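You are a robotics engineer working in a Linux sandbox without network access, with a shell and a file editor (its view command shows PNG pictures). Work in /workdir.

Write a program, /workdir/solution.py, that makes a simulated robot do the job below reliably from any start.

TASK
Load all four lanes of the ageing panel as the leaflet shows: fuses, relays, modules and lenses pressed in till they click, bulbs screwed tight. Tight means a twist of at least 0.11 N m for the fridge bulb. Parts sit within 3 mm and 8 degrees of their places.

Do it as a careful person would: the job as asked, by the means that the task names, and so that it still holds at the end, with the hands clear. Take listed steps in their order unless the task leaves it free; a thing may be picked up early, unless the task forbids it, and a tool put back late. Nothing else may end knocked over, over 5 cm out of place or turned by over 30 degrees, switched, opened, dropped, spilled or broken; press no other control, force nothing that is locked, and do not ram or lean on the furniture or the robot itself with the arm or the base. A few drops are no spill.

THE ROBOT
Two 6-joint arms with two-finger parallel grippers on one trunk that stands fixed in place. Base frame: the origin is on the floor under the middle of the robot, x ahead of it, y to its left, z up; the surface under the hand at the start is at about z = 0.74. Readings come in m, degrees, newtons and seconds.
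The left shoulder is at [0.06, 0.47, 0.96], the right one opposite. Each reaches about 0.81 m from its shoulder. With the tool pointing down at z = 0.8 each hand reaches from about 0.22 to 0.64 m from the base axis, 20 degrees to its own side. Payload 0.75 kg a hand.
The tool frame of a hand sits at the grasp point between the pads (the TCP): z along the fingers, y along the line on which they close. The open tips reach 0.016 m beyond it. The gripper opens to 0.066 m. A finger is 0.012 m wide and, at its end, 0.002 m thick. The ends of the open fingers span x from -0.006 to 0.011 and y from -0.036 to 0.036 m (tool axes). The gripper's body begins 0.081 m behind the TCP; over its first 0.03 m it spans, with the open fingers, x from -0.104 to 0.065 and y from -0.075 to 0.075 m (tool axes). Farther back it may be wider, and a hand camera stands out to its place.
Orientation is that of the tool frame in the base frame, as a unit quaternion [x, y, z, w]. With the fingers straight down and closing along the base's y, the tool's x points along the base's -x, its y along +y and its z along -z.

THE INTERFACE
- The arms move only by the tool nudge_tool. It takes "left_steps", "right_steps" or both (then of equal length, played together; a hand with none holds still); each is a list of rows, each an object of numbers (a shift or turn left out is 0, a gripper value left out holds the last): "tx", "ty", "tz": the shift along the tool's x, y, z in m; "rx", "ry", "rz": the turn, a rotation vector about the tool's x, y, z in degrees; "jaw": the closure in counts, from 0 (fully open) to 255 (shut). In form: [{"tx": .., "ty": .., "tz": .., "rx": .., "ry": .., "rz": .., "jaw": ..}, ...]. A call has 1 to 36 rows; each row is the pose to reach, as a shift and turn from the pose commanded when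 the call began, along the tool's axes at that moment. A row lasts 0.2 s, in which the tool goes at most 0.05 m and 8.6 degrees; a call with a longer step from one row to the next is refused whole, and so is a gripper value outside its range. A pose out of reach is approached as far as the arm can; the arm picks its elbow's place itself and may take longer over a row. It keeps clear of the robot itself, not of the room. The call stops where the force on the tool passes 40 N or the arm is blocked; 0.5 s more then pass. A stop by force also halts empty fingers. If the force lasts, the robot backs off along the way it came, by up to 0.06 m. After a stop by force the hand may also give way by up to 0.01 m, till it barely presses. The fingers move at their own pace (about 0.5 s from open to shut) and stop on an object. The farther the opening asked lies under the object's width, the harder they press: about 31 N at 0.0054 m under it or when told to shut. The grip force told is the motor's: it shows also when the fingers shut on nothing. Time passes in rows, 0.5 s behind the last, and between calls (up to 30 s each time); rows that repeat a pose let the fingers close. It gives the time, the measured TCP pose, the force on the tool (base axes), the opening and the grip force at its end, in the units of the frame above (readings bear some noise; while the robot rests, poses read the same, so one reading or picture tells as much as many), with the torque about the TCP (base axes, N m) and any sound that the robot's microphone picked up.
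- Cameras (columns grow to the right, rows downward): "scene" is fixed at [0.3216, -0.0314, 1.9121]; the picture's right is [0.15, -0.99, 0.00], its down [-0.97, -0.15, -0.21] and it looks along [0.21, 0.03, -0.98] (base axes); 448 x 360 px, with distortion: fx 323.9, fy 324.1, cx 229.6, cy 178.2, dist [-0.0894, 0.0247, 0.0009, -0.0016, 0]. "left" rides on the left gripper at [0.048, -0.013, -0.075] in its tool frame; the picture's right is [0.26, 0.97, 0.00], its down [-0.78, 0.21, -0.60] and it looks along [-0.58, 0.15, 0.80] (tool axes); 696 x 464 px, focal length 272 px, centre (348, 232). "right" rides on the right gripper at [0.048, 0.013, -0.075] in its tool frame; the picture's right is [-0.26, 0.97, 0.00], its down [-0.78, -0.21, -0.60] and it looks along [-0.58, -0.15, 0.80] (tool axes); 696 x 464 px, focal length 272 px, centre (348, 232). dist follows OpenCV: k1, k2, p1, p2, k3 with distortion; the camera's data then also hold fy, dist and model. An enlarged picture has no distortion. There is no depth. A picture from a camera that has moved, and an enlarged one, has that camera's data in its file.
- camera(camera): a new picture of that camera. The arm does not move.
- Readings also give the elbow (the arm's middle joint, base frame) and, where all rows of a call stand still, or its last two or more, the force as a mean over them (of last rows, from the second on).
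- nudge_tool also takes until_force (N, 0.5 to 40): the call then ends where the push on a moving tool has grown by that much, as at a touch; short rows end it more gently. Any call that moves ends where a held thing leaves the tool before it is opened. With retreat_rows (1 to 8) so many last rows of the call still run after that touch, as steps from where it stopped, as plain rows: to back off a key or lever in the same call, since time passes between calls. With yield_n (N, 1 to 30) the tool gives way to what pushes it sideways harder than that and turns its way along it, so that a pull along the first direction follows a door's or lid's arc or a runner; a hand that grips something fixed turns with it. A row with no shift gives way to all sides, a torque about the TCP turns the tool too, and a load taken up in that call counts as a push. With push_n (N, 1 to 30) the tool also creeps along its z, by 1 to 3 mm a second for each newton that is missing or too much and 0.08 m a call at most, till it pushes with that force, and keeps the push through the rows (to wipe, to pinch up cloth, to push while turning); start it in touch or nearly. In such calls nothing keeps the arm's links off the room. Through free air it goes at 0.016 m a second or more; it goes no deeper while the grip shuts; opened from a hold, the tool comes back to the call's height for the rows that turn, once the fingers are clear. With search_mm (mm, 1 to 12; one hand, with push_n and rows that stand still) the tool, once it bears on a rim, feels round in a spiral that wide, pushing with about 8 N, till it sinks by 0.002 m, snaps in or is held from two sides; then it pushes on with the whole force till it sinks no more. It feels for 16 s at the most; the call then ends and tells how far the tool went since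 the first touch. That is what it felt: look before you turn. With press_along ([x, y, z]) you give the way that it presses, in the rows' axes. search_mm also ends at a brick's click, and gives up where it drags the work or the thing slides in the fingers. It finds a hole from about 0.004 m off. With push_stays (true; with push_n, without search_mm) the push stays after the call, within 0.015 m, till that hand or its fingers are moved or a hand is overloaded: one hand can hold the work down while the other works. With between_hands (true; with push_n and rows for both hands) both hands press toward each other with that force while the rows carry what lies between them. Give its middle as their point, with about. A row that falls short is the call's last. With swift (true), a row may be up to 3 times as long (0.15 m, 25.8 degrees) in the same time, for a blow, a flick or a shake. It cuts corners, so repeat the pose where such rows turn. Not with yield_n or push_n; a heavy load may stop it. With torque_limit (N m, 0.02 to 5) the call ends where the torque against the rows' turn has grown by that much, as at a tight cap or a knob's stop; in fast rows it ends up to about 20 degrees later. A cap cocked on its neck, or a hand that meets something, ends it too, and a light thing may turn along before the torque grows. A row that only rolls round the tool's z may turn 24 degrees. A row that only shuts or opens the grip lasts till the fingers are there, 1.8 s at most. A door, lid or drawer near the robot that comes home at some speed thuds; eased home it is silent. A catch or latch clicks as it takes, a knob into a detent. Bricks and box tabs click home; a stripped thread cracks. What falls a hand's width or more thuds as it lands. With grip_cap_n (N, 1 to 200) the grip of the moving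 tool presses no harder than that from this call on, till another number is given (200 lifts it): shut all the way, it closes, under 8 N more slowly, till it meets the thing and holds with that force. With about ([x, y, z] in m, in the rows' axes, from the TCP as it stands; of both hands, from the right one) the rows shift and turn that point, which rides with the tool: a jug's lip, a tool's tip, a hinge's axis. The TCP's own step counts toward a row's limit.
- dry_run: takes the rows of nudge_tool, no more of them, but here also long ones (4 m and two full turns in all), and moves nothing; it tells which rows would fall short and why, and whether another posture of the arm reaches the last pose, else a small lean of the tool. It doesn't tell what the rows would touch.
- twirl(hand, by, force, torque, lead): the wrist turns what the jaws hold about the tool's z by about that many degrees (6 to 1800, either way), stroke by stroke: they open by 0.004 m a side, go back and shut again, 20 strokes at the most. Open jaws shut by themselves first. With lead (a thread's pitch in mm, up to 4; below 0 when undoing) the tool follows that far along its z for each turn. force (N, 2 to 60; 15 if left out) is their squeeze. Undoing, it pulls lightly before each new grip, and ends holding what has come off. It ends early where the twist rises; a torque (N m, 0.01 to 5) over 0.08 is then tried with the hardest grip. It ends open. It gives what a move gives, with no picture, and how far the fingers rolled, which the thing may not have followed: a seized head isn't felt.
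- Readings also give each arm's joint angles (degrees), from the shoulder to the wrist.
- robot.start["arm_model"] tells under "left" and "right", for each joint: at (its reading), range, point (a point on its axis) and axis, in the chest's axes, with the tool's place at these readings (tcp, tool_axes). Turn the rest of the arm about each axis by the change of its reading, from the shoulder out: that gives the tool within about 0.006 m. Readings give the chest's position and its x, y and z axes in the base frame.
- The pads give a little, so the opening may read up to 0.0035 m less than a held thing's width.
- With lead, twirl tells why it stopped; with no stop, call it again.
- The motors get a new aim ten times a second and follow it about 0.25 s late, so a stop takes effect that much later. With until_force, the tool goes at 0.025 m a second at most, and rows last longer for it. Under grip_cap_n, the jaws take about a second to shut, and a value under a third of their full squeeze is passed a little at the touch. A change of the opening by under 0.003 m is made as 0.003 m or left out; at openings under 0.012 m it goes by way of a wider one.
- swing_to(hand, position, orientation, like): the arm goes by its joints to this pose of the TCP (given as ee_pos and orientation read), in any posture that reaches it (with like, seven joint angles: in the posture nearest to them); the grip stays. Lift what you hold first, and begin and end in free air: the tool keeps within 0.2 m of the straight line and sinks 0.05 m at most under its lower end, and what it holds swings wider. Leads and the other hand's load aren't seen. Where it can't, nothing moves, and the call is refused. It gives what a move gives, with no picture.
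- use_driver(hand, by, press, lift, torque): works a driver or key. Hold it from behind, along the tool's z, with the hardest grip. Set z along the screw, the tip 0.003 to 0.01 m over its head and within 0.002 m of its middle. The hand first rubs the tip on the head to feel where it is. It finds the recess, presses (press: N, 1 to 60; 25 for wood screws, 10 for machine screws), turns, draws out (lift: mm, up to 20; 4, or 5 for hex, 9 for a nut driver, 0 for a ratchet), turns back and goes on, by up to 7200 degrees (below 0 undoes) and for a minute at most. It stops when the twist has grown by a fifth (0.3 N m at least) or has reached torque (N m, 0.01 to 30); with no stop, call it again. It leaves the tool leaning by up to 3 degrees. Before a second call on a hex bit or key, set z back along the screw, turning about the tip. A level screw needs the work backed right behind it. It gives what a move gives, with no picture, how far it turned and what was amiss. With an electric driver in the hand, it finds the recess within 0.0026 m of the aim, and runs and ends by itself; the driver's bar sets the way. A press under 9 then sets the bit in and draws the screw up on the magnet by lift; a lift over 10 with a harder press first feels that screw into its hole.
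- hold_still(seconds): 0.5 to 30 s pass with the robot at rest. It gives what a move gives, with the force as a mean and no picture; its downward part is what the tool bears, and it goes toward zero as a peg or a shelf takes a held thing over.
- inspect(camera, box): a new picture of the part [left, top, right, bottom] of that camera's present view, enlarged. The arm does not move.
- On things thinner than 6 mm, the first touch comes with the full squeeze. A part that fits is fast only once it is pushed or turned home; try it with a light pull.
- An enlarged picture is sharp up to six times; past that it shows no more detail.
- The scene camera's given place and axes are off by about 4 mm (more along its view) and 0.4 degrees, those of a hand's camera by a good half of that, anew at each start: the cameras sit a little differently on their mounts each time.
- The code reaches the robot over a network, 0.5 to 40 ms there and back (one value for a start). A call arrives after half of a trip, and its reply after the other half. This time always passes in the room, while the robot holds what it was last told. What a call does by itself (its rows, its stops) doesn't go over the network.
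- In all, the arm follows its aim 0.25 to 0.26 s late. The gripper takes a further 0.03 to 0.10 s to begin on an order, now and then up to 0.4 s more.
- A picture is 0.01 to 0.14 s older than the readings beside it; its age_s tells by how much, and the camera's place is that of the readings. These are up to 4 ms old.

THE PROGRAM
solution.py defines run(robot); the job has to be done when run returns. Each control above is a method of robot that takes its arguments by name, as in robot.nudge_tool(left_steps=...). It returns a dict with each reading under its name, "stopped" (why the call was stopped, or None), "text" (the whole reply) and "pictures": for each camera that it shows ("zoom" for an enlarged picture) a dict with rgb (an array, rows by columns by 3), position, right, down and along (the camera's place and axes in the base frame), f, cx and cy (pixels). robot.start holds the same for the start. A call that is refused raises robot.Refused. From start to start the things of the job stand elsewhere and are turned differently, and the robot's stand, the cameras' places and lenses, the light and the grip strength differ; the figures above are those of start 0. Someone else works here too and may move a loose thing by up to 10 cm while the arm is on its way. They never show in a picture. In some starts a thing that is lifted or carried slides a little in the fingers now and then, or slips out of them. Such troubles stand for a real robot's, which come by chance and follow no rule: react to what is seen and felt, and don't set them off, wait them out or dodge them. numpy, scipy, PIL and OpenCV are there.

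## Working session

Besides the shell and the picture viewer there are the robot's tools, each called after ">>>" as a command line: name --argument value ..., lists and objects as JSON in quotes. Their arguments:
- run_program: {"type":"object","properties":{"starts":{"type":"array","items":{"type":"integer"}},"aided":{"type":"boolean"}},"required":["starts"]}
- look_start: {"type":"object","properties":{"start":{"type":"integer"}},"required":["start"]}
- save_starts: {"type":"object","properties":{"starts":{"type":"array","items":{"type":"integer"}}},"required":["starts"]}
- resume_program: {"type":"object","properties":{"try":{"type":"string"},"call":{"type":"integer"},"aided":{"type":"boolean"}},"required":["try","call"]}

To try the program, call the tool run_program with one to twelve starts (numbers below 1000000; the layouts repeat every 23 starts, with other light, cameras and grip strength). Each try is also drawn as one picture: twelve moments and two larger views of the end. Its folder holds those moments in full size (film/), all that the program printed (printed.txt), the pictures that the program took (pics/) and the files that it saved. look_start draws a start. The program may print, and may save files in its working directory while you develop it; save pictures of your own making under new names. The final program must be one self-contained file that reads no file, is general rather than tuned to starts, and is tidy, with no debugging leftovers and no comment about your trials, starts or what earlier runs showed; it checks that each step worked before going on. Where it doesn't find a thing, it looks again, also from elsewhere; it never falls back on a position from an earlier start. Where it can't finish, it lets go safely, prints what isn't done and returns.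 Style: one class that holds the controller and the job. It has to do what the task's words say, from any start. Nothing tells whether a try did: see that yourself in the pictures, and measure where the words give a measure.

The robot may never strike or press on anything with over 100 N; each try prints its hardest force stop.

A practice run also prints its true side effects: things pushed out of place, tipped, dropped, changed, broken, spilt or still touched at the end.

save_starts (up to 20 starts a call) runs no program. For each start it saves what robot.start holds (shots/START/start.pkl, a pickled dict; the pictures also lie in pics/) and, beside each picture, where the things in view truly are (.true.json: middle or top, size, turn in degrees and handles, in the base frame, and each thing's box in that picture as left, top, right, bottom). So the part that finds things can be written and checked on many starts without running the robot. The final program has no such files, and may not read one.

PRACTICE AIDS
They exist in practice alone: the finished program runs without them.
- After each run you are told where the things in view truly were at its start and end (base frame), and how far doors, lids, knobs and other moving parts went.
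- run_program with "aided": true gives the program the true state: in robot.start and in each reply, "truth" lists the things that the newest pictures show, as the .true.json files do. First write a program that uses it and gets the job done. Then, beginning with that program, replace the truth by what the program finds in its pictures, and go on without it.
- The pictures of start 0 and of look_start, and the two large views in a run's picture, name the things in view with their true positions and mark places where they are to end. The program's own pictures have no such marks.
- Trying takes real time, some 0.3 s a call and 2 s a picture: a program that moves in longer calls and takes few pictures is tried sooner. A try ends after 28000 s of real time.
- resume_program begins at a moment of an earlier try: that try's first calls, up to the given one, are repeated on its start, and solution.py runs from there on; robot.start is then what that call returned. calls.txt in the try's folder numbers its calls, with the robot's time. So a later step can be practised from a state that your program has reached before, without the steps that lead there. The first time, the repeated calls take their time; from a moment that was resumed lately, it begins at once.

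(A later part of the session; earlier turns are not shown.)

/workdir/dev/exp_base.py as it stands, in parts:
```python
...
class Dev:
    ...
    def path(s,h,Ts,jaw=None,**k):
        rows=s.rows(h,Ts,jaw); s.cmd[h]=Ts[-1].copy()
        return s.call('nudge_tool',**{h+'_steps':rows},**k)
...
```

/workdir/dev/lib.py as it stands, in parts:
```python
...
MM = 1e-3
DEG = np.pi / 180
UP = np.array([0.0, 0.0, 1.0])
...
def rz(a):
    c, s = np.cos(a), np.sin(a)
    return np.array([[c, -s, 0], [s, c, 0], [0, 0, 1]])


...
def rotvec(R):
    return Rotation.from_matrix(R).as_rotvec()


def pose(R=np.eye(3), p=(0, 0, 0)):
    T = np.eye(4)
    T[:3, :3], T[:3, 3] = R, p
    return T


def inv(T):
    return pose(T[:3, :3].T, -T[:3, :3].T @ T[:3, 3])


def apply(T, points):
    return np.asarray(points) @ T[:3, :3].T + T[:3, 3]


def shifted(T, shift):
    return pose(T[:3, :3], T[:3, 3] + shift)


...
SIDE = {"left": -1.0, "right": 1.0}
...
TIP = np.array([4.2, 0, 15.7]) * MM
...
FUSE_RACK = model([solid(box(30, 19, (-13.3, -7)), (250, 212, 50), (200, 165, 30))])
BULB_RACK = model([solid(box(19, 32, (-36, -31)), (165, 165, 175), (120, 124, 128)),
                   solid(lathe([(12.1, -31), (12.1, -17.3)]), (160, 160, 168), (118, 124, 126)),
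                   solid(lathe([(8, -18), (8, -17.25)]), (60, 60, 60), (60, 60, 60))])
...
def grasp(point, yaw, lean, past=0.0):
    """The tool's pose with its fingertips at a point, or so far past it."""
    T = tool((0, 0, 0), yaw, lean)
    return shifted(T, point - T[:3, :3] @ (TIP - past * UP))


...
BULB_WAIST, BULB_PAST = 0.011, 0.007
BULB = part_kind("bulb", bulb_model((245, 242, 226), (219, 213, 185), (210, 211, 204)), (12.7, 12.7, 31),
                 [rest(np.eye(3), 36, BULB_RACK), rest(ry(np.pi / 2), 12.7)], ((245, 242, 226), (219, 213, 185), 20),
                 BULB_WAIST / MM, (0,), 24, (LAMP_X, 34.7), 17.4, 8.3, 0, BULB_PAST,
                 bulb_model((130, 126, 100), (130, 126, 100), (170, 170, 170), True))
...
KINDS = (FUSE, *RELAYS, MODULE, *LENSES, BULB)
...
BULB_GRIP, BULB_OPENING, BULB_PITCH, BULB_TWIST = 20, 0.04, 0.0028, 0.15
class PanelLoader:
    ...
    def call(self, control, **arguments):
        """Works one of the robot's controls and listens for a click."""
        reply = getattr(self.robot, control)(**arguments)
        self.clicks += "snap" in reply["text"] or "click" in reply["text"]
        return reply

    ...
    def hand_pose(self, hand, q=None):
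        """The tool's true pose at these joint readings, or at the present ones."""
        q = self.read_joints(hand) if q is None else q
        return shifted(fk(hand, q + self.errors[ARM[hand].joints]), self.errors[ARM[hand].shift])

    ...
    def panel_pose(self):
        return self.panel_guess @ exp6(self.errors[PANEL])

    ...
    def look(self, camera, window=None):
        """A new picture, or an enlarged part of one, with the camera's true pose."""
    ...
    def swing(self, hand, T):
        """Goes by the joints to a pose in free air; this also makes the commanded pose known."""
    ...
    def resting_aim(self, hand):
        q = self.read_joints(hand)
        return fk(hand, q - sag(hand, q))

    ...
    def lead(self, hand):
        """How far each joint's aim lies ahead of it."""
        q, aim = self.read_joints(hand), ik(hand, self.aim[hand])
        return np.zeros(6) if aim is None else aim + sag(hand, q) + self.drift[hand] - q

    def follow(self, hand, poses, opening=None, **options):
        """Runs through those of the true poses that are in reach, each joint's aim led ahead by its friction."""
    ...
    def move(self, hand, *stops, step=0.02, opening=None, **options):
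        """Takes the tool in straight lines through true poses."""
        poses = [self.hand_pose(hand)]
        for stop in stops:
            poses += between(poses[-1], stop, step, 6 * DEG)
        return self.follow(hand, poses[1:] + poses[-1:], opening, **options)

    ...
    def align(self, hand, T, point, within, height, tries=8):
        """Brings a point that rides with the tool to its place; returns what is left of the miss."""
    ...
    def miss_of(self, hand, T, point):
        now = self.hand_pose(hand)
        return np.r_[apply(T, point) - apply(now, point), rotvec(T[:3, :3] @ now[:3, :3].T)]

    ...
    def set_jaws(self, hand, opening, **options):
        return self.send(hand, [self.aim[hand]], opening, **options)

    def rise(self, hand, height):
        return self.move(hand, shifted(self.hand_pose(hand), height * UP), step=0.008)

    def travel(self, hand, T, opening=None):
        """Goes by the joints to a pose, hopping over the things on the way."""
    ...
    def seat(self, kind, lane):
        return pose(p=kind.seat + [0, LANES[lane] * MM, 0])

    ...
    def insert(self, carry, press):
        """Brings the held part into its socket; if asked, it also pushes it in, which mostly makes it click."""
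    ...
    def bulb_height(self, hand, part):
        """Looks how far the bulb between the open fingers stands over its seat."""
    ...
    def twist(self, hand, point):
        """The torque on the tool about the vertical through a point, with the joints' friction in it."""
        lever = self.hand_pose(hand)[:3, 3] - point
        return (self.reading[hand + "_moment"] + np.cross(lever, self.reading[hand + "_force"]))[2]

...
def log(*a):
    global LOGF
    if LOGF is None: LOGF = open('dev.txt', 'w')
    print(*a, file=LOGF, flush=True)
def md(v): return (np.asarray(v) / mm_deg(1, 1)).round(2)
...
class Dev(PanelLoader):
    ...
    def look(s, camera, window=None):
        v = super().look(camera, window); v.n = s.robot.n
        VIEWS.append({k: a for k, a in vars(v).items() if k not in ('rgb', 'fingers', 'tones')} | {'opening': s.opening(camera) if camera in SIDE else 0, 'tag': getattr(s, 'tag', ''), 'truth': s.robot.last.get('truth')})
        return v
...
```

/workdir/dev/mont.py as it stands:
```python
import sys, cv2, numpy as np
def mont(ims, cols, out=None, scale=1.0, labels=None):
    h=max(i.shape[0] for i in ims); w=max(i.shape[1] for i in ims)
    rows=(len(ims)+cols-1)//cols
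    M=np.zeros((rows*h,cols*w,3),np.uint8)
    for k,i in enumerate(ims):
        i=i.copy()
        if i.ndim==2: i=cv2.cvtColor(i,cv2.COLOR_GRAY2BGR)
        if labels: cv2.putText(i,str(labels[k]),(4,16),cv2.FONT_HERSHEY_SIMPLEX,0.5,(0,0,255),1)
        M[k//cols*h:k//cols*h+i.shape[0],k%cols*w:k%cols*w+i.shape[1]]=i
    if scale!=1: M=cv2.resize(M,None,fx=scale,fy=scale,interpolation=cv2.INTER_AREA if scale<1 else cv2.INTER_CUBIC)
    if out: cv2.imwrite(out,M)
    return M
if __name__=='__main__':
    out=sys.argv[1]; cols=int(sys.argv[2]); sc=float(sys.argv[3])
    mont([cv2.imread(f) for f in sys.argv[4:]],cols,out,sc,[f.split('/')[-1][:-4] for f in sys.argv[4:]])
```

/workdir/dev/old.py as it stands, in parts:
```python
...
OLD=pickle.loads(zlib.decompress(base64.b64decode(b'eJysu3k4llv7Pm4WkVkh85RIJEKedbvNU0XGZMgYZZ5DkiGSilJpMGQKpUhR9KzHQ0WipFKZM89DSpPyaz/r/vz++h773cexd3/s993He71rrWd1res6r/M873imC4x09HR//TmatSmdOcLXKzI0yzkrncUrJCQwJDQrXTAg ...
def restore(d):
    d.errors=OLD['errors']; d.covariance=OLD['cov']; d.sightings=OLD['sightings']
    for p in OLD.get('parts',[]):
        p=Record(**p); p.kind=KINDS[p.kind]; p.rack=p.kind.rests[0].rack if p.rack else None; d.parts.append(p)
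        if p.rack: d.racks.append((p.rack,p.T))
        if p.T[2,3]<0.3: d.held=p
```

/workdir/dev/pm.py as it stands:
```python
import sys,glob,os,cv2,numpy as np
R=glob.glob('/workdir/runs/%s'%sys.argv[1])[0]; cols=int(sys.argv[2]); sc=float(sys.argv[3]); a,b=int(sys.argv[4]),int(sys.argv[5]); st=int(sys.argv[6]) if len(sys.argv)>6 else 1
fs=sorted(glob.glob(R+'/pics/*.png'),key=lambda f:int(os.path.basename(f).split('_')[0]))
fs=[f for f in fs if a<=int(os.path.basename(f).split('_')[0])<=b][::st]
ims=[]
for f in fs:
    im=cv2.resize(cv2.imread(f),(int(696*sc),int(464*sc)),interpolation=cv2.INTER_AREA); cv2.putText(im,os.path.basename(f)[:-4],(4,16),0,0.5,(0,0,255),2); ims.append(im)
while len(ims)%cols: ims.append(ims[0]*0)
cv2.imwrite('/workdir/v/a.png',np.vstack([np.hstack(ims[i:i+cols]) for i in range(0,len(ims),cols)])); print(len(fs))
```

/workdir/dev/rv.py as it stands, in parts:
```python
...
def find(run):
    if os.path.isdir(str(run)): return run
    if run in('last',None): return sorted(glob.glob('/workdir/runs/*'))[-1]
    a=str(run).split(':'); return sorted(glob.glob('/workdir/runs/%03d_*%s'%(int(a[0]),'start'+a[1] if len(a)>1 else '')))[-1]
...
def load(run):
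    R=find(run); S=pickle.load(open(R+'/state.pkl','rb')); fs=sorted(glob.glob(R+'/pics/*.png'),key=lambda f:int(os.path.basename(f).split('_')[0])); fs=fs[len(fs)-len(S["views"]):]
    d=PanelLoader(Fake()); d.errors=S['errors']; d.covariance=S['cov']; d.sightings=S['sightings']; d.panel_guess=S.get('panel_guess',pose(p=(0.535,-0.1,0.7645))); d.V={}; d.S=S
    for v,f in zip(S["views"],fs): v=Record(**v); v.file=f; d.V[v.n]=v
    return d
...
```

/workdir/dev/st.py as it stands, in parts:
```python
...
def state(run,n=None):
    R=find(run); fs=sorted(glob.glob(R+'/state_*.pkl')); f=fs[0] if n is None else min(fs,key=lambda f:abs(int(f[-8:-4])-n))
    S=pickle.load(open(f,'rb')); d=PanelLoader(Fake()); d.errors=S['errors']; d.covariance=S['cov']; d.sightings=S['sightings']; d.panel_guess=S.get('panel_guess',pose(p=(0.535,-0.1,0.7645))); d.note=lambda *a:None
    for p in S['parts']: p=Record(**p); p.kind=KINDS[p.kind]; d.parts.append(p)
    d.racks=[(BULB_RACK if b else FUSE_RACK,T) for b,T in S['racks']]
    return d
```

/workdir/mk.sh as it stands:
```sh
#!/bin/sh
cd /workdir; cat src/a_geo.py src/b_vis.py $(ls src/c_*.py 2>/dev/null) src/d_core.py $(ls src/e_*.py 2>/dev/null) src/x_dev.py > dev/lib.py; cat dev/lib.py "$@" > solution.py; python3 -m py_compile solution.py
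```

View /workdir/v/a.png

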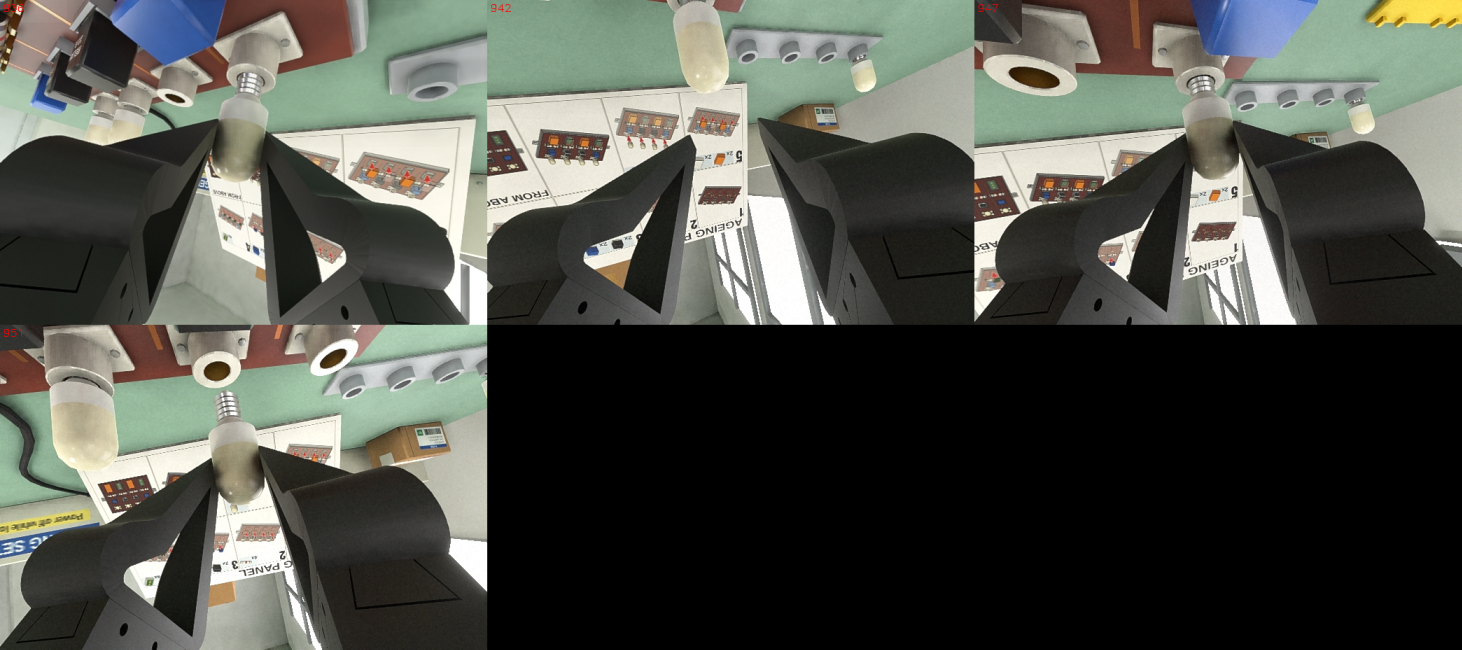

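```bash
cd /workdir && cat > dev/embed.py <<'EOF'
import sys,base64,zlib; sys.path.insert(0,'/workdir/dev')
from rv import *
# embed.py RUN:START [call]  -> prints code that restores the nearest saved state
R=find(sys.argv[1]); fs=sorted(glob.glob(R+'/state_*.pkl'))
f=R+'/state.pkl' if len(sys.argv)<3 else [f for f in fs if int(f[-8:-4])<=int(sys.argv[2])][-1]
S=pickle.load(open(f,'rb')); S['views']=[]; S['sightings']=S['sightings'][:22]+S['sightings'][22:][-30:]
print('import base64,zlib\nOLD=pickle.loads(zlib.decompress(base64.b64decode(%r)))'%base64.b64encode(zlib.compress(pickle.dumps(S))))
print('''def restore(d):
    d.errors=OLD['errors']; d.covariance=OLD['cov']; d.sightings=OLD['sightings']; d.panel_guess=OLD['panel_guess']
    for p in OLD['parts']: p=Record(**p); p.kind=KINDS[p.kind]; d.parts.append(p)
    d.racks=[(BULB_RACK if b else FUSE_RACK,T) for b,T in OLD['racks']]
    d.aim={h:d.resting_aim(h) for h in SIDE}
''')
EOF
python3 dev/embed.py 46:511 900 > /tmp/old.py
cat > /tmp/x.py <<'EOF'
def go(d):
    restore(d); h='right'
    axis=pose(p=apply(d.hand_pose(h),TIP-BULB_PAST*UP)); start=d.hand_pose(h)
    log('axis',axis[:3,3],'seat',(d.panel_pose()@d.seat(BULB,0))[:3,3])
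    def turned(a,z): return shifted(axis@pose(rz(a*DEG))@inv(axis)@start,z*MM*UP)
    d.follow(h,[turned(a,a/20) for a in (5,10,15,20,20)]); log(md(d.miss_of(h,turned(20,1),TIP)))
    d.look(h)
    d.rise(h,0.015); log(md(d.miss_of(h,turned(20,16),TIP))); d.look(h)
    d.rise(h,0.013); d.look(h)
EOF
./mk.sh /tmp/old.py /tmp/x.py; sed -n 712,726p runs/045_start511/calls.txt | tr '\n' ';'
```

```text
712 1121.3 s nudge_tool;713 1123.1 s nudge_tool;714 1130.5 s nudge_tool;715 1138.0 s nudge_tool;716 1138.0 s camera;717 1140.7 s nudge_tool;718 1141.6 s nudge_tool;719 1143.2 s nudge_tool;720 1143.3 s camera;721 1145.5 s nudge_tool;722 1146.3 s swing_to;723 1147.8 s nudge_tool;724 1147.8 s camera;725 1154.5 s nudge_tool;726 1154.5 s camera;
```

>>> resume_program --try "045_start511" --call 720

```text
start 511: the program ran to its end; ended at 1147 s after 6 calls; force stops 0; side effects: age bulb2 is still touched; picture: runs/047_start511/film.png
truly, at the start (base frame, m): banded fuse middle [0.571, 0.308, 0.753], turned -3.0 degrees; banded fuse middle [0.568, 0.25, 0.753], turned -3.0 degrees; banded fuse middle [0.565, 0.195, 0.753], turned -3.0 degrees; banded fuse middle [0.562, 0.135, 0.753], turned -3.0 degrees; blue relay middle [0.447, 0.3, 0.758], turned -97.0 degrees; black relay middle [0.396, 0.142, 0.758], turned -109.0 degrees; black relay middle [0.441, 0.099, 0.758], turned -98.0 degrees; blue relay middle [0.369, 0.202, 0.758], turned -95.0 degrees; chip module middle [0.429, -0.309, 0.746], turned -55.0 degrees; chip module middle [0.375, -0.391, 0.746], turned -115.0 degrees; chip module middle [0.475, -0.455, 0.746], turned -54.0 degrees; chip module middle [0.47, -0.389, 0.746], turned -55.0 degrees; clear lens middle [0.658,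 -0.335, 0.751], turned -76.0 degrees; orange lens middle [0.692, -0.431, 0.751], turned -113.0 degrees; clear lens middle [0.557, -0.381, 0.751], turned -92.0 degrees; orange lens middle [0.527, -0.521, 0.751], turned -107.0 degrees
truly, at the end (base frame, m): banded fuse middle [0.521, 0.006, 0.775], turned -90.0 degrees; banded fuse middle [0.521, -0.066, 0.775], turned -90.0 degrees; banded fuse middle [0.521, -0.136, 0.775], turned -90.0 degrees; banded fuse middle [0.521, -0.205, 0.775], turned -90.0 degrees; blue relay middle [0.564, 0.006, 0.783], turned -89.0 degrees; black relay middle [0.563, -0.065, 0.782], turned 89.0 degrees; black relay middle [0.563, -0.135, 0.783], turned -88.0 degrees; blue relay middle [0.563, -0.205, 0.783], turned -89.0 degrees; chip module middle [0.469, 0.005, 0.771], turned -90.0 degrees; clear lens middle [0.469, 0.005, 0.776], turned -91.0 degrees; orange lens middle [0.469, -0.065, 0.776], turned 90.0 degrees; clear lens middle [0.469, -0.135, 0.776], turned 91.0 degrees; orange lens middle [0.469, -0.205, 0.776], turned -90.0 degrees; fridge bulb middle [0.659, 0.271, 0.776], turned -97.0 degrees; fridge bulb middle [0.651, 0.213, 0.776], turned -97.0 degrees; fridge bulb middle [0.61, 0.003, 0.818], turned -128.0 degrees
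```

```bash
cd /workdir; cut -c1-260 runs/047_start511/dev.txt; python3 dev/pm.py 047_start511 3 0.7 0 100000
```

```text
axis [0.611 0.006 0.819] seat [0.611 0.006 0.799]
   #1 nu r 5  t 1144.8 p 617.1 -6.2 834.1 F -11 -6 4 M -0.01 -0.2 -0.23 w 23.6 16.1 
[-0.12 -0.62  0.88 -0.15  0.02  0.31]
   #3 nu r 3  t 1146.0 p 616.4 -7.7 838.2 F 3 2 -4 M 0.16 -0.1 -0.09 w 23.2 15.9 
[ 0.42  1.3  11.99  0.65 -0.71 -0.03]
   #5 nu r 3  t 1147.2 p 615.5 -8.2 844.2 F 0 0 -4 M 0.13 -0.12 -0.09 w 23.2 15.7 
4
```

View /workdir/v/a.png

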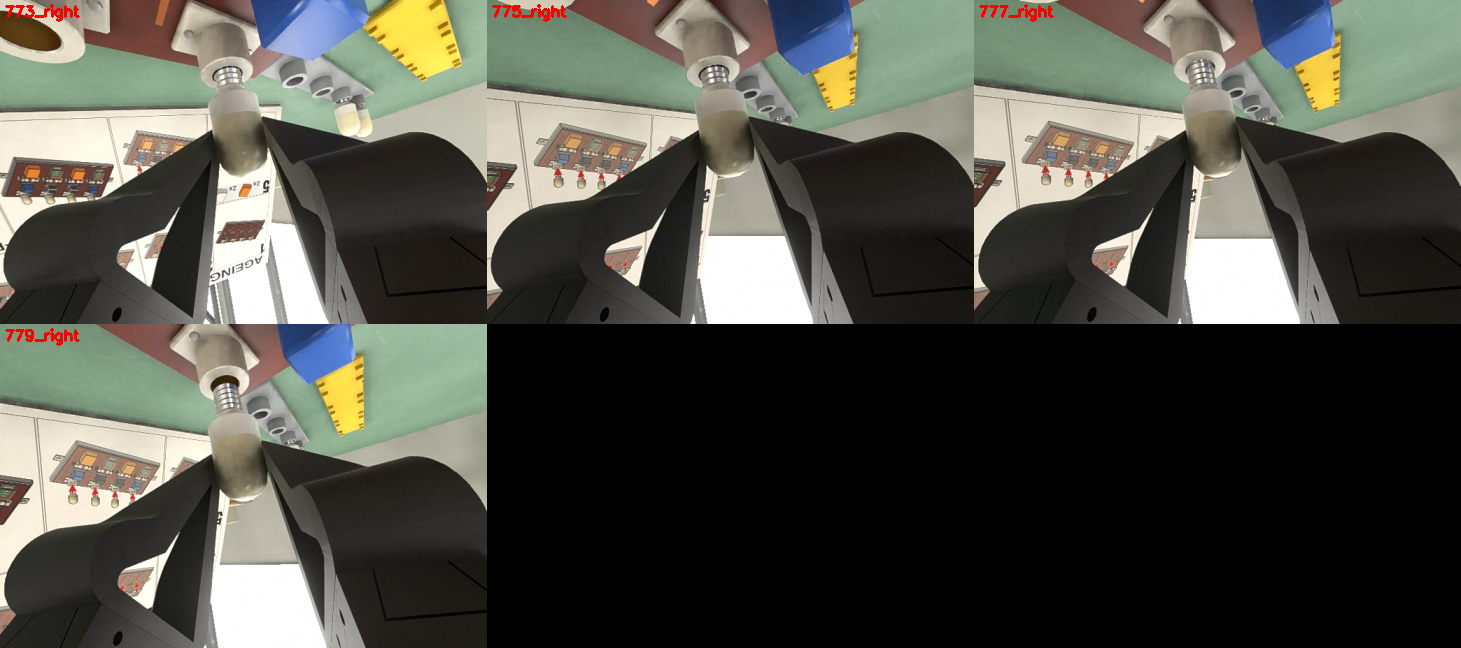

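```bash
cd /workdir && cat > /tmp/x.py <<'EOF'
def go(d):
    restore(d); h='right'
    d.swing(h,d.hand_pose(h))
    axis=pose(p=apply(d.hand_pose(h),TIP-BULB_PAST*UP)); start=d.hand_pose(h)
    def turned(a,z): return shifted(axis@pose(rz(a*DEG))@inv(axis)@start,z*MM*UP)
    def trial(a,z=15):
        d.move(h,turned(a,z),step=0.008); log('RISE at',a,md(d.miss_of(h,turned(a,z),TIP)))
        if d.astray: d.swing(h,d.hand_pose(h))
        d.move(h,turned(a,-1),step=0.004); log('back',md(d.miss_of(h,turned(a,0),TIP)))
    a=0
    for b in (0,5,10,20,10,0,-10,-20,0,20):
        d.follow(h,[turned(x,-0.5) for x in np.linspace(a,b,5)]); a=b
        trial(a)
EOF
./mk.sh /tmp/old.py /tmp/x.py
```

```text
(no output)
```

>>> resume_program --try "045_start511" --call 720

```text
start 511: the program ran to its end; ended at 1182 s after 31 calls; force stops 0; side effects: age bulb2 is still touched; picture: runs/048_start511/film.png
truly, at the start (base frame, m): banded fuse middle [0.571, 0.308, 0.753], turned -3.0 degrees; banded fuse middle [0.568, 0.25, 0.753], turned -3.0 degrees; banded fuse middle [0.565, 0.195, 0.753], turned -3.0 degrees; banded fuse middle [0.562, 0.135, 0.753], turned -3.0 degrees; blue relay middle [0.447, 0.3, 0.758], turned -97.0 degrees; black relay middle [0.396, 0.142, 0.758], turned -109.0 degrees; black relay middle [0.441, 0.099, 0.758], turned -98.0 degrees; blue relay middle [0.369, 0.202, 0.758], turned -95.0 degrees; chip module middle [0.429, -0.309, 0.746], turned -55.0 degrees; chip module middle [0.375, -0.391, 0.746], turned -115.0 degrees; chip module middle [0.475, -0.455, 0.746], turned -54.0 degrees; chip module middle [0.47, -0.389, 0.746], turned -55.0 degrees; clear lens middle [0.658, -0.335, 0.751], turned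 -76.0 degrees; orange lens middle [0.692, -0.431, 0.751], turned -113.0 degrees; clear lens middle [0.557, -0.381, 0.751], turned -92.0 degrees; orange lens middle [0.527, -0.521, 0.751], turned -107.0 degrees
truly, at the end (base frame, m): banded fuse middle [0.521, 0.006, 0.775], turned -90.0 degrees; banded fuse middle [0.521, -0.066, 0.775], turned -90.0 degrees; banded fuse middle [0.521, -0.205, 0.775], turned -90.0 degrees; blue relay middle [0.564, 0.006, 0.783], turned -89.0 degrees; black relay middle [0.563, -0.065, 0.782], turned 89.0 degrees; blue relay middle [0.563, -0.205, 0.783], turned -89.0 degrees; chip module middle [0.469, 0.005, 0.771], turned -90.0 degrees; clear lens middle [0.469, 0.005, 0.776], turned -91.0 degrees; orange lens middle [0.469, -0.065, 0.776], turned 90.0 degrees; clear lens middle [0.469, -0.135, 0.776], turned 91.0 degrees; orange lens middle [0.469, -0.205, 0.776], turned -90.0 degrees; fridge bulb middle [0.659, 0.271, 0.776], turned -97.0 degrees; fridge bulb middle [0.651, 0.213, 0.776], turned -97.0 degrees; fridge bulb middle [0.611, 0.005, 0.808], turned -130.0 degrees; fridge bulb middle [0.611, -0.205, 0.799], turned -109.0 degrees; bulb rack middle [0.648, 0.184, 0.749], turned -97.0 degrees
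```

```bash
cd /workdir; cut -c1-200 runs/048_start511/dev.txt
```

```text
   #1 sw r 0  t 1144.0 p 615.6 -8.4 829.8 F 4 3 -2 M -0.2 0.1 0.02 w 23.9 17.2 
   #2 nu r 5  t 1145.5 p 615.7 -8.4 829.7 F 5 4 0 M -0.07 0.17 0.02 w 23.9 16.5 
   #3 nu r 3  t 1146.7 p 614.7 -9.0 830.2 F 24 18 -14 M 0.25 -0.19 -0.06 w 23.9 17.0 
RISE at 0 [ 0.82  0.88 14.67  0.52 -0.45  0.14]
   #4 nu r 2  t 1147.6 p 615.2 -9.1 829.8 F 8 7 1 M -0.19 0.04 0.01 w 23.9 16.8 
back [ 0.49  0.53 -0.01 -0.31  0.19 -0.15]
   #5 nu r 5  t 1149.1 p 615.8 -8.3 831.0 F -3 -2 3 M -0.2 0.08 0.04 w 23.9 16.5 
   #6 nu r 3  t 1150.2 p 615.7 -9.0 845.1 F 3 1 -4 M 0.13 -0.12 -0.06 w 23.9 16.3 
RISE at 5 [-0.09  1.26  0.93  0.25 -0.15 -0.11]
   #7 nu r 5  t 1151.8 p 617.2 -6.7 838.4 F -9 -7 8 M -0.23 0.2 0.08 w 23.9 16.7 
back [-1.43 -1.49 -7.57 -0.47  0.65 -0.08]
   #8 nu r 5  t 1153.3 p 617.2 -6.7 837.7 F -14 -9 4 M -0.1 -0.04 -0.08 w 23.9 16.5 
   #9 nu r 3  t 1154.4 p 615.2 -7.9 843.1 F 13 8 -5 M 0.11 -0.1 -0.08 w 23.9 17.1 
RISE at 10 [ 0.69  0.67  4.14  0.54 -0.45 -0.15]
   #10 nu r 4  t 1155.8 p 616.1 -8.4 832.3 F -5 -4 5 M -0.21 0.19 0.12 w 23.9 17.1 
back [ 0.09  0.82 -0.12 -0.11 -0.29  0.05]
   #11 nu r 5  t 1157.3 p 616.2 -8.2 834.6 F -12 -7 2 M -0.06 -0.18 -0.31 w 23.9 16.9 
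   #12 nu r 3  t 1158.4 p 616.5 -7.2 847.4 F 4 3 -4 M 0.08 -0.03 -0.11 w 23.6 15.5 
RISE at 20 [-0.44  0.5   1.95  0.22 -0.08 -0.01]
   #13 nu r 5  t 1159.9 p 615.4 -10.1 835.1 F -16 -11 6 M -0.09 -0.11 -0.08 w 23.2 15.0 
back [ 1.    3.41 -0.69  0.45 -0.26 -0.09]
   #14 nu r 5  t 1161.5 p 615.1 -9.8 832.7 F 1 -2 1 M -0.05 0.24 0.15 w 23.2 15.0 
   #15 nu r 3  t 1162.6 p 614.1 -10.3 833.2 F 13 9 -15 M 0.11 -0.09 -0.11 w 23.2 15.1 
RISE at 10 [ 1.94  3.2  14.07  1.03 -0.84  0.05]
   #16 nu r 3  t 1163.7 p 615.8 -8.5 832.2 F -22 -17 8 M -0.17 0.05 0.04 w 23.6 15.9 
back [ 0.3   1.19  0.06  0.54 -0.47 -0.21]
   #17 nu r 5  t 1165.2 p 615.1 -9.1 829.7 F 7 3 -1 M -0.12 0.26 0.05 w 23.2 15.0 
   #18 nu r 3  t 1166.3 p 613.6 -10.0 830.4 F 16 13 -14 M 0.19 -0.21 -0.1 w 23.2 15.2 
RISE at 0 [ 1.95  2.03 14.6   0.74 -0.87  0.02]
   #19 nu r 2  t 1167.3 p 614.4 -9.9 830.0 F -4 -4 6 M -0.21 0.18 0.02 w 23.2 15.4 
back [ 1.17  1.68 -0.14  0.34 -0.41  0.19]
   #20 nu r 5  t 1168.8 p 613.9 -9.6 827.9 F -10 -10 3 M 0.12 0.12 -0.03 w 23.2 16.0 
   #21 nu r 3  t 1169.9 p 612.8 -10.1 828.9 F 6 6 -14 M 0.12 -0.17 0.03 w 23.2 15.3 
RISE at -10 [ 2.05  1.63 14.09  0.69 -1.19  0.25]
   #22 nu r 2  t 1170.8 p 613.6 -10.0 828.1 F -6 -5 6 M 0.13 -0.06 -0.03 w 23.2 15.5 
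back [ 1.39  0.92 -0.34 -0.01 -0.08  0.01]
   #23 nu r 5  t 1172.4 p 612.6 -9.3 826.5 F -16 -16 4 M 0.2 0.04 0.03 w 23.2 15.1 
   #24 nu r 3  t 1173.5 p 611.4 -9.4 827.4 F 14 14 -15 M -0.13 0.01 -0.02 w 23.2 15.4 
RISE at -20 [ 2.56  0.9  13.85  0.66 -0.98 -0.04]
   #25 nu r 2  t 1174.4 p 613.0 -9.2 826.1 F -3 -2 8 M -0.13 0.17 -0.13 w 23.2 15.2 
back [ 1.05  0.25  0.01  0.11 -0.23 -0.13]
   #26 nu r 5  t 1175.9 p 614.7 -9.5 830.2 F -13 -10 0 M -0.1 -0.17 -0.03 w 23.2 15.2 
   #27 nu r 3  t 1177.1 p 614.0 -10.0 830.9 F 13 11 -14 M 0.24 -0.15 -0.04 w 23.2 15.1 
RISE at 0 [ 1.56  1.94 14.08  0.6  -0.65 -0.13]
   #28 nu r 2  t 1178.1 p 615.8 -8.2 830.0 F -19 -14 7 M -0.16 0.13 0.05 w 23.6 16.1 
back [-0.28  0.08 -0.09  0.45 -0.43 -0.01]
   #29 nu r 5  t 1179.6 p 616.8 -7.1 834.8 F -14 -10 3 M 0.02 -0.18 -0.07 w 23.2 14.6 
   #30 nu r 3  t 1180.7 p 615.7 -7.6 835.3 F 21 17 -12 M 0.12 -0.04 0.03 w 23.2 15.4 
RISE at 20 [ 0.55  1.08 14.1   0.71 -0.55  0.14]
   #31 nu r 2  t 1181.7 p 616.2 -7.5 835.1 F 11 6 -4 M -0.17 0.16 0.08 w 23.2 14.9 
back [ 0.11  0.85 -0.69  0.4  -0.45  0.06]
```

```bash
cd /workdir && sed -n '1018,1030p' runs/046_start506/dev.txt | cut -c1-140; python3 dev/embed.py 46:506 700 > /tmp/old.py
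cat > /tmp/x.py <<'EOF'
def go(d):
    restore(d); h=hand='right'
    d.swing(h,d.hand_pose(h))
    part=min([p for p in d.parts if p.kind is BULB],key=lambda p:p.T[1,3]); part.socket=3
    part.T = shifted(d.panel_pose() @ d.seat(BULB, 3), BULB.perch * UP)
    stroke=d.stroke(part); log(stroke.lean,stroke.yaws[[0,-1]])
    def at(yaw): return grasp(part.T[:3, 3] + BULB_WAIST * UP, yaw, stroke.lean, BULB_PAST)
    d.travel(hand, shifted(at(stroke.yaws[0]), 0.035 * UP), BULB_OPENING)
    d.move(hand, at(stroke.yaws[0]), step=0.008)
    plan=[(20,0.11)]*11+[(20,.11),(20,.15),(20,.2),(20,.25),(20,.3),(20,.4),(20,None),(40,.25),(40,.3),(40,.4),(40,.5),(40,None),(10,.11),(10,.15),(10,None)]
    for count,(grip,lim) in enumerate(plan):
        if count:
            if d.astray: d.swing(h,d.hand_pose(h))
            d.move(hand, at(stroke.yaws[0]),step=0.008) if stopped else d.follow(hand, [at(yaw) for yaw in stroke.yaws[::-1]] + [at(stroke.yaws[0])])
        d.align(hand, at(stroke.yaws[0]), TIP, 1.5 * MM, 2.5 * MM, tries=3)
        height = d.bulb_height(hand, part)
        d.set_jaws(hand, 0, grip_cap_n=grip)
        axis, start = pose(p=part.T[:3, 3]), d.hand_pose(hand)
        way = [shifted(axis @ pose(rz(-turn * DEG)) @ inv(axis) @ start, -(MM + BULB_PITCH * turn / 360) * UP) for turn in stroke.yaws[0] - stroke.yaws]
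        r=d.follow(hand, way + way[-1:],**({'torque_limit':lim} if lim else {})); stopped=r['stopped']
        log('RES z %.2f grip %d lim %s turned %.0f twist %.2f'%(height*1e3,grip,lim,rotvec(d.hand_pose(h)[:3,:3]@start[:3,:3].T)[2]/DEG,d.twist(hand, axis[:3, 3])),stopped)
        d.set_jaws(hand, BULB_OPENING)
    d.rise(h,0.04)
EOF
./mk.sh /tmp/old.py /tmp/x.py
```

```text
   held bulb 0.85 0.85 [-0.25  0.01 -0.39  0.26  1.04  1.24] at [ 608.2 -206.1  806.3] 
   off [-2.13  0.64  9.19  0.01  0.95  1.38]
   #659 nu r 2  t 942.9 p 605.2 -195.6 833.5 F -3 -2 2 M 0.1 -0.15 0.15 w 23.5 16.2 
   #660 nu r 1  t 943.8 p 605.9 -195.1 833.9 F 0 1 0 M -0.09 -0.04 -0.09 w 36.5 0.1 
   #661 nu r 6  t 945.5 p 605.7 -195.6 871.3 F 1 0 -6 M 0.08 -0.1 0.18 w 36.5 0.0 
   stroke right 25 [ 70. -20.]
   #662 nu r 23  t 950.7 p 607.9 -200.3 864.3 F 1 1 2 M -0.11 0.15 0.09 w 40.3 0.0 
   #663 nu r 6  t 952.4 p 607.8 -199.8 829.6 F 2 0 3 M -0.14 0.17 0.06 w 40.3 0.0 
   al [ 0.94 -1.33 -1.11  0.02 -0.04 -0.22]
   bulb 8.05 0.77 0.68
   #665 nu r 1 {'grip_cap_n': 20} t 953.9 p 609.0 -201.8 828.2 F -3 0 2 M -0.16 -0.14 0.0 w 23.3 18.8 
   #666 nu r 20  t 958.4 p 610.8 -200.3 831.3 F -8 -7 0 M 0.11 -0.23 0.1 w 23.3 18.2 
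   twist 0.09 20 [-1.18  0.27 -1.27 -0.27  0.2  -0.06]
```

>>> resume_program --try "046_start506" --call 661

```text
start 506: the program ran to its end; ended at 1288 s after 146 calls; force stops 0; side effects: none; picture: runs/049_start506/film.png
truly, at the start (base frame, m): banded fuse middle [0.544, 0.303, 0.753], turned 12.0 degrees; banded fuse middle [0.556, 0.247, 0.753], turned 12.0 degrees; banded fuse middle [0.567, 0.192, 0.753], turned 12.0 degrees; banded fuse middle [0.579, 0.133, 0.753], turned 12.0 degrees; blue relay middle [0.349, 0.263, 0.758], turned -117.0 degrees; black relay middle [0.361, 0.069, 0.758], turned -86.0 degrees; black relay middle [0.352, 0.02, 0.758], turned -123.0 degrees; blue relay middle [0.471, 0.199, 0.758], turned -109.0 degrees; chip module middle [0.446, -0.334, 0.746], turned -121.0 degrees; chip module middle [0.511, -0.371, 0.746], turned -100.0 degrees; chip module middle [0.393, -0.405, 0.746], turned -88.0 degrees; chip module middle [0.421, -0.515, 0.746], turned -80.0 degrees; clear lens middle [0.584, -0.338, 0.751], turned -86.0 degrees; orange lens middle [0.683, -0.37, 0.751], turned -106.0 degrees; clear lens middle [0.587, -0.444, 0.751], turned -91.0 degrees; orange lens middle [0.662, -0.528, 0.751], turned -76.0 degrees
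truly, at the end (base frame, m): banded fuse middle [0.521, 0.004, 0.775], turned -90.0 degrees; banded fuse middle [0.521, -0.065, 0.775], turned -90.0 degrees; banded fuse middle [0.521, -0.136, 0.775], turned -90.0 degrees; banded fuse middle [0.521, -0.205, 0.775], turned -90.0 degrees; blue relay middle [0.563, 0.005, 0.782], turned 91.0 degrees; black relay middle [0.562, -0.065, 0.783], turned -91.0 degrees; black relay middle [0.563, -0.136, 0.783], turned 90.0 degrees; blue relay middle [0.563, -0.204, 0.783], turned 91.0 degrees; chip module middle [0.469, 0.005, 0.771], turned 90.0 degrees; chip module middle [0.469, -0.135, 0.771], turned -90.0 degrees; clear lens middle [0.469, 0.005, 0.776], turned -90.0 degrees; orange lens middle [0.469, -0.065, 0.776], turned 89.0 degrees; clear lens middle [0.469, -0.135, 0.776], turned -90.0 degrees; orange lens middle [0.469, -0.205, 0.776], turned -91.0 degrees; fridge bulb middle [0.667, 0.33, 0.776], turned -95.0 degrees; fridge bulb middle [0.662, 0.272, 0.776], turned -95.0 degrees
```

```bash
cd /workdir; grep RES runs/049_start506/dev.txt | cut -c1-250
```

```text
RES z 7.96 grip 20 lim 0.11 turned -90 twist 0.11 None
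RES z 7.17 grip 20 lim 0.11 turned -90 twist 0.07 None
RES z 6.71 grip 20 lim 0.11 turned -90 twist 0.06 None
RES z 5.94 grip 20 lim 0.11 turned -90 twist 0.07 None
RES z 5.14 grip 20 lim 0.11 turned -90 twist 0.09 None
RES z 4.53 grip 20 lim 0.11 turned -90 twist 0.07 None
RES z 3.76 grip 20 lim 0.11 turned -90 twist 0.10 None
RES z 3.06 grip 20 lim 0.11 turned -90 twist 0.06 None
RES z 2.40 grip 20 lim 0.11 turned -90 twist 0.09 None
RES z 1.66 grip 20 lim 0.11 turned -90 twist 0.04 None
RES z 0.91 grip 20 lim 0.11 turned -90 twist 0.13 None
RES z 0.15 grip 20 lim 0.11 turned -89 twist 0.30 None
RES z -0.47 grip 20 lim 0.15 turned -4 twist -0.14 stopped in row 4 (right hand): the torque grew by the amount asked; the commanded pose is now the measured one
RES z -0.42 grip 20 lim 0.2 turned -89 twist 0.20 None
RES z -0.47 grip 20 lim 0.25 turned -89 twist 0.21 None
RES z -0.46 grip 20 lim 0.3 turned -89 twist 0.22 None
RES z -0.44 grip 20 lim 0.4 turned -89 twist 0.22 None
RES z -0.43 grip 20 lim None turned -89 twist 0.19 None
RES z -0.42 grip 40 lim 0.25 turned -89 twist 0.26 None
RES z -0.50 grip 40 lim 0.3 turned -10 twist -0.17 stopped in row 4 (right hand): the torque grew by the amount asked; the commanded pose is now the measured one
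RES z -0.44 grip 40 lim 0.4 turned -89 twist 0.22 None
RES z -0.43 grip 40 lim 0.5 turned -89 twist 0.27 None
RES z -0.43 grip 40 lim None turned -89 twist 0.25 None
RES z -0.45 grip 10 lim 0.11 turned -90 twist 0.10 None
RES z -0.38 grip 10 lim 0.15 turned -90 twist 0.11 None
RES z -0.43 grip 10 lim None turned -90 twist 0.16 None
```

```bash
cd /workdir && cat > /tmp/x.py <<'EOF'
def go(d):
    restore(d); h=hand='right'
    d.swing(h,d.hand_pose(h))
    part=min([p for p in d.parts if p.kind is BULB],key=lambda p:p.T[1,3]); part.socket=3
    part.T = shifted(d.panel_pose() @ d.seat(BULB, 3), BULB.perch * UP)
    stroke=d.stroke(part); log(stroke.lean,stroke.yaws[[0,-1]])
    def at(yaw): return grasp(part.T[:3, 3] + BULB_WAIST * UP, yaw, stroke.lean, BULB_PAST)
    d.travel(hand, shifted(at(stroke.yaws[0]), 0.035 * UP), BULB_OPENING)
    d.move(hand, at(stroke.yaws[0]), step=0.008)
    plan=[(20,90),(20,10),(20,10),(20,5),(20,20)]+[(20,90)]*11+[(g,s) for g in (20,40,0) for s in (5,10,20,40,90,5,10)]
    for count,(grip,span) in enumerate(plan):
        yaws=stroke.yaws[-1-span//5:]
        if count: d.follow(hand, [at(yaw) for yaw in yaws[::-1]] + [at(yaws[0])])
        d.align(hand, at(yaws[0]), TIP, 1.5 * MM, 2.5 * MM, tries=3)
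        height = d.bulb_height(hand, part)
        if grip: d.set_jaws(hand, 0, grip_cap_n=grip)
        axis, start = pose(p=part.T[:3, 3]), d.hand_pose(hand)
        way = [shifted(axis @ pose(rz(-turn * DEG)) @ inv(axis) @ start, -(MM + BULB_PITCH * turn / 360) * UP) for turn in yaws[0] - yaws]
        r=d.follow(hand, way + way[-1:]); tw=d.twist(hand, axis[:3, 3]); turned=rotvec(d.hand_pose(h)[:3,:3]@start[:3,:3].T)[2]/DEG
        d.reading=d.call('hold_still',seconds=1.5)
        log('RES z %.2f grip %d span %s turned %.1f twist %.2f later %.2f'%(height*1e3,grip,span,turned,tw,d.twist(hand, axis[:3, 3])),(d.lead(h)/DEG).round(2))
        d.set_jaws(hand, BULB_OPENING)
    d.rise(h,0.04)
EOF
./mk.sh /tmp/old.py /tmp/x.py
```

```text
(no output)
```

>>> resume_program --try "046_start506" --call 661

```text
start 506: the program ran to its end; ended at 1338 s after 224 calls; force stops 0; side effects: none; picture: runs/050_start506/film.png
truly, at the start (base frame, m): banded fuse middle [0.544, 0.303, 0.753], turned 12.0 degrees; banded fuse middle [0.556, 0.247, 0.753], turned 12.0 degrees; banded fuse middle [0.567, 0.192, 0.753], turned 12.0 degrees; banded fuse middle [0.579, 0.133, 0.753], turned 12.0 degrees; blue relay middle [0.349, 0.263, 0.758], turned -117.0 degrees; black relay middle [0.361, 0.069, 0.758], turned -86.0 degrees; black relay middle [0.352, 0.02, 0.758], turned -123.0 degrees; blue relay middle [0.471, 0.199, 0.758], turned -109.0 degrees; chip module middle [0.446, -0.334, 0.746], turned -121.0 degrees; chip module middle [0.511, -0.371, 0.746], turned -100.0 degrees; chip module middle [0.393, -0.405, 0.746], turned -88.0 degrees; chip module middle [0.421, -0.515, 0.746], turned -80.0 degrees; clear lens middle [0.584,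 -0.338, 0.751], turned -86.0 degrees; orange lens middle [0.683, -0.37, 0.751], turned -106.0 degrees; clear lens middle [0.587, -0.444, 0.751], turned -91.0 degrees; orange lens middle [0.662, -0.528, 0.751], turned -76.0 degrees
truly, at the end (base frame, m): banded fuse middle [0.521, 0.004, 0.775], turned -90.0 degrees; banded fuse middle [0.521, -0.065, 0.775], turned -90.0 degrees; banded fuse middle [0.521, -0.136, 0.775], turned -90.0 degrees; banded fuse middle [0.521, -0.205, 0.775], turned -90.0 degrees; blue relay middle [0.563, 0.005, 0.782], turned 91.0 degrees; black relay middle [0.562, -0.065, 0.783], turned -91.0 degrees; black relay middle [0.563, -0.136, 0.783], turned 90.0 degrees; blue relay middle [0.563, -0.204, 0.783], turned 91.0 degrees; chip module middle [0.469, 0.005, 0.771], turned 90.0 degrees; chip module middle [0.469, -0.135, 0.771], turned -90.0 degrees; clear lens middle [0.469, 0.005, 0.776], turned -90.0 degrees; orange lens middle [0.469, -0.065, 0.776], turned 89.0 degrees; clear lens middle [0.469, -0.135, 0.776], turned -90.0 degrees; orange lens middle [0.469, -0.205, 0.776], turned -91.0 degrees; fridge bulb middle [0.667, 0.33, 0.776], turned -95.0 degrees; fridge bulb middle [0.662, 0.272, 0.776], turned -95.0 degrees
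```

```bash
cd /workdir; grep RES runs/050_start506/dev.txt | cut -c1-250
```

```text
RES z 7.87 grip 20 span 90 turned -89.7 twist 0.12 later 0.12 [ 0.24  0.91 -0.26 -0.43  0.27  0.57]
RES z 7.88 grip 20 span 10 turned -9.9 twist 0.12 later 0.12 [ 0.15  1.   -0.54 -0.32  0.36  0.28]
RES z 7.85 grip 20 span 10 turned -9.9 twist 0.08 later 0.10 [ 0.1   0.95 -0.44 -0.21  0.17  0.34]
RES z 7.73 grip 20 span 5 turned -4.8 twist 0.10 later 0.11 [ 0.12  1.15 -0.86 -0.14  0.65  0.23]
RES z 7.31 grip 20 span 20 turned -19.8 twist 0.12 later 0.08 [ 0.03  1.07 -0.75  0.16  0.52 -0.06]
RES z 6.89 grip 20 span 90 turned -90.1 twist 0.08 later 0.08 [ 0.13  1.01 -0.58 -0.    0.52 -0.23]
RES z 6.26 grip 20 span 90 turned -89.9 twist 0.07 later 0.07 [ 0.22  1.08 -0.65 -0.27  0.6   0.25]
RES z 5.50 grip 20 span 90 turned -89.5 twist 0.09 later 0.07 [ 0.13  1.18 -0.87  0.04  0.84 -0.1 ]
RES z 4.86 grip 20 span 90 turned -90.0 twist 0.07 later 0.13 [ 0.27  0.8  -0.01 -0.64  0.06  0.6 ]
RES z 4.13 grip 20 span 90 turned -89.7 twist 0.11 later 0.12 [ 0.26  0.83 -0.11 -0.47  0.16  0.82]
RES z 3.43 grip 20 span 90 turned -89.7 twist 0.09 later 0.06 [ 0.19  1.02 -0.57 -0.19  0.58  0.3 ]
RES z 2.69 grip 20 span 90 turned -90.1 twist 0.06 later 0.10 [ 0.19  0.7   0.17 -0.31 -0.22  0.08]
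RES z 2.04 grip 20 span 90 turned -90.5 twist 0.10 later 0.08 [ 0.17  0.89 -0.3  -0.2   0.19 -0.32]
RES z 1.37 grip 20 span 90 turned -90.5 twist 0.08 later 0.06 [ 0.11  0.91 -0.33 -0.03  0.25 -0.4 ]
RES z 0.54 grip 20 span 90 turned -90.1 twist 0.06 later 0.10 [ 0.16  0.98 -0.52 -0.12  0.4  -0.01]
RES z -0.14 grip 20 span 90 turned -89.1 twist 0.25 later 0.15 [ 0.19  1.19 -0.7  -0.6   0.54  1.01]
RES z -0.18 grip 20 span 5 turned -4.5 twist 0.16 later 0.16 [ 0.14  1.14 -0.83 -0.28  0.65  0.55]
RES z 0.14 grip 20 span 10 turned -9.4 twist 0.20 later 0.22 [ 0.1   1.06 -0.67 -0.03  0.49  0.29]
RES z -0.36 grip 20 span 20 turned -19.7 twist 0.16 later 0.06 [ 0.12  0.71  0.08 -0.12 -0.19  0.53]
RES z -0.13 grip 20 span 40 turned -39.5 twist 0.25 later 0.19 [ 0.19  0.79  0.04 -0.45 -0.12  1.02]
RES z -0.44 grip 20 span 90 turned -89.6 twist 0.21 later 0.24 [ 0.1   0.92 -0.21 -0.16 -0.02  0.63]
RES z -0.10 grip 20 span 5 turned -4.1 twist 0.17 later 0.17 [ 0.08  1.01 -0.58 -0.17  0.36  0.76]
RES z 0.14 grip 20 span 10 turned -9.8 twist 0.17 later 0.18 [ 0.12  0.79 -0.12 -0.13  0.11  0.49]
RES z -0.02 grip 40 span 5 turned -3.9 twist 0.31 later 0.21 [ 0.1   1.08 -0.69 -0.21  0.46  1.02]
RES z 0.18 grip 40 span 10 turned -8.9 twist 0.33 later 0.31 [-0.02  1.25 -1.09  0.09  0.74  0.85]
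RES z -0.31 grip 40 span 20 turned -19.0 twist 0.31 later 0.25 [ 0.07  1.2  -0.97  0.08  0.76  0.67]
RES z -0.05 grip 40 span 40 turned -38.6 twist 0.28 later 0.25 [ 0.19  1.17 -0.76 -0.35  0.65  1.55]
RES z -0.45 grip 40 span 90 turned -89.2 twist 0.27 later 0.21 [ 0.23  0.97 -0.23 -0.28  0.25  1.12]
RES z -0.05 grip 40 span 5 turned -3.9 twist 0.38 later 0.26 [ 0.06  1.2  -0.94 -0.17  0.6   1.01]
RES z 0.11 grip 40 span 10 turned -8.7 twist 0.28 later 0.23 [ 0.14  1.17 -0.88 -0.23  0.72  1.3 ]
RES z -0.07 grip 0 span 5 turned -5.5 twist 0.05 later 0.03 [ 0.22  1.42 -1.22 -0.42  0.67 -0.39]
RES z 0.13 grip 0 span 10 turned -10.1 twist 0.07 later 0.08 [ 0.13  1.04 -0.44 -0.33  0.22  0.19]
RES z -0.32 grip 0 span 20 turned -20.2 twist 0.09 later 0.08 [ 0.12  0.98 -0.25 -0.17 -0.03  0.03]
RES z -0.07 grip 0 span 40 turned -40.2 twist -0.01 later -0.13 [ 0.11  0.96 -0.4   0.01  0.18 -0.32]
RES z -0.46 grip 0 span 90 turned -90.1 twist 0.04 later -0.02 [ 0.21  0.77 -0.05 -0.17 -0.02  0.09]
RES z -0.09 grip 0 span 5 turned -5.1 twist 0.03 later 0.01 [ 0.27  1.1  -0.91 -0.02  0.67  0.04]
RES z 0.13 grip 0 span 10 turned -10.2 twist 0.05 later 0.07 [ 0.18  0.97 -0.5  -0.2   0.39 -0.  ]
```

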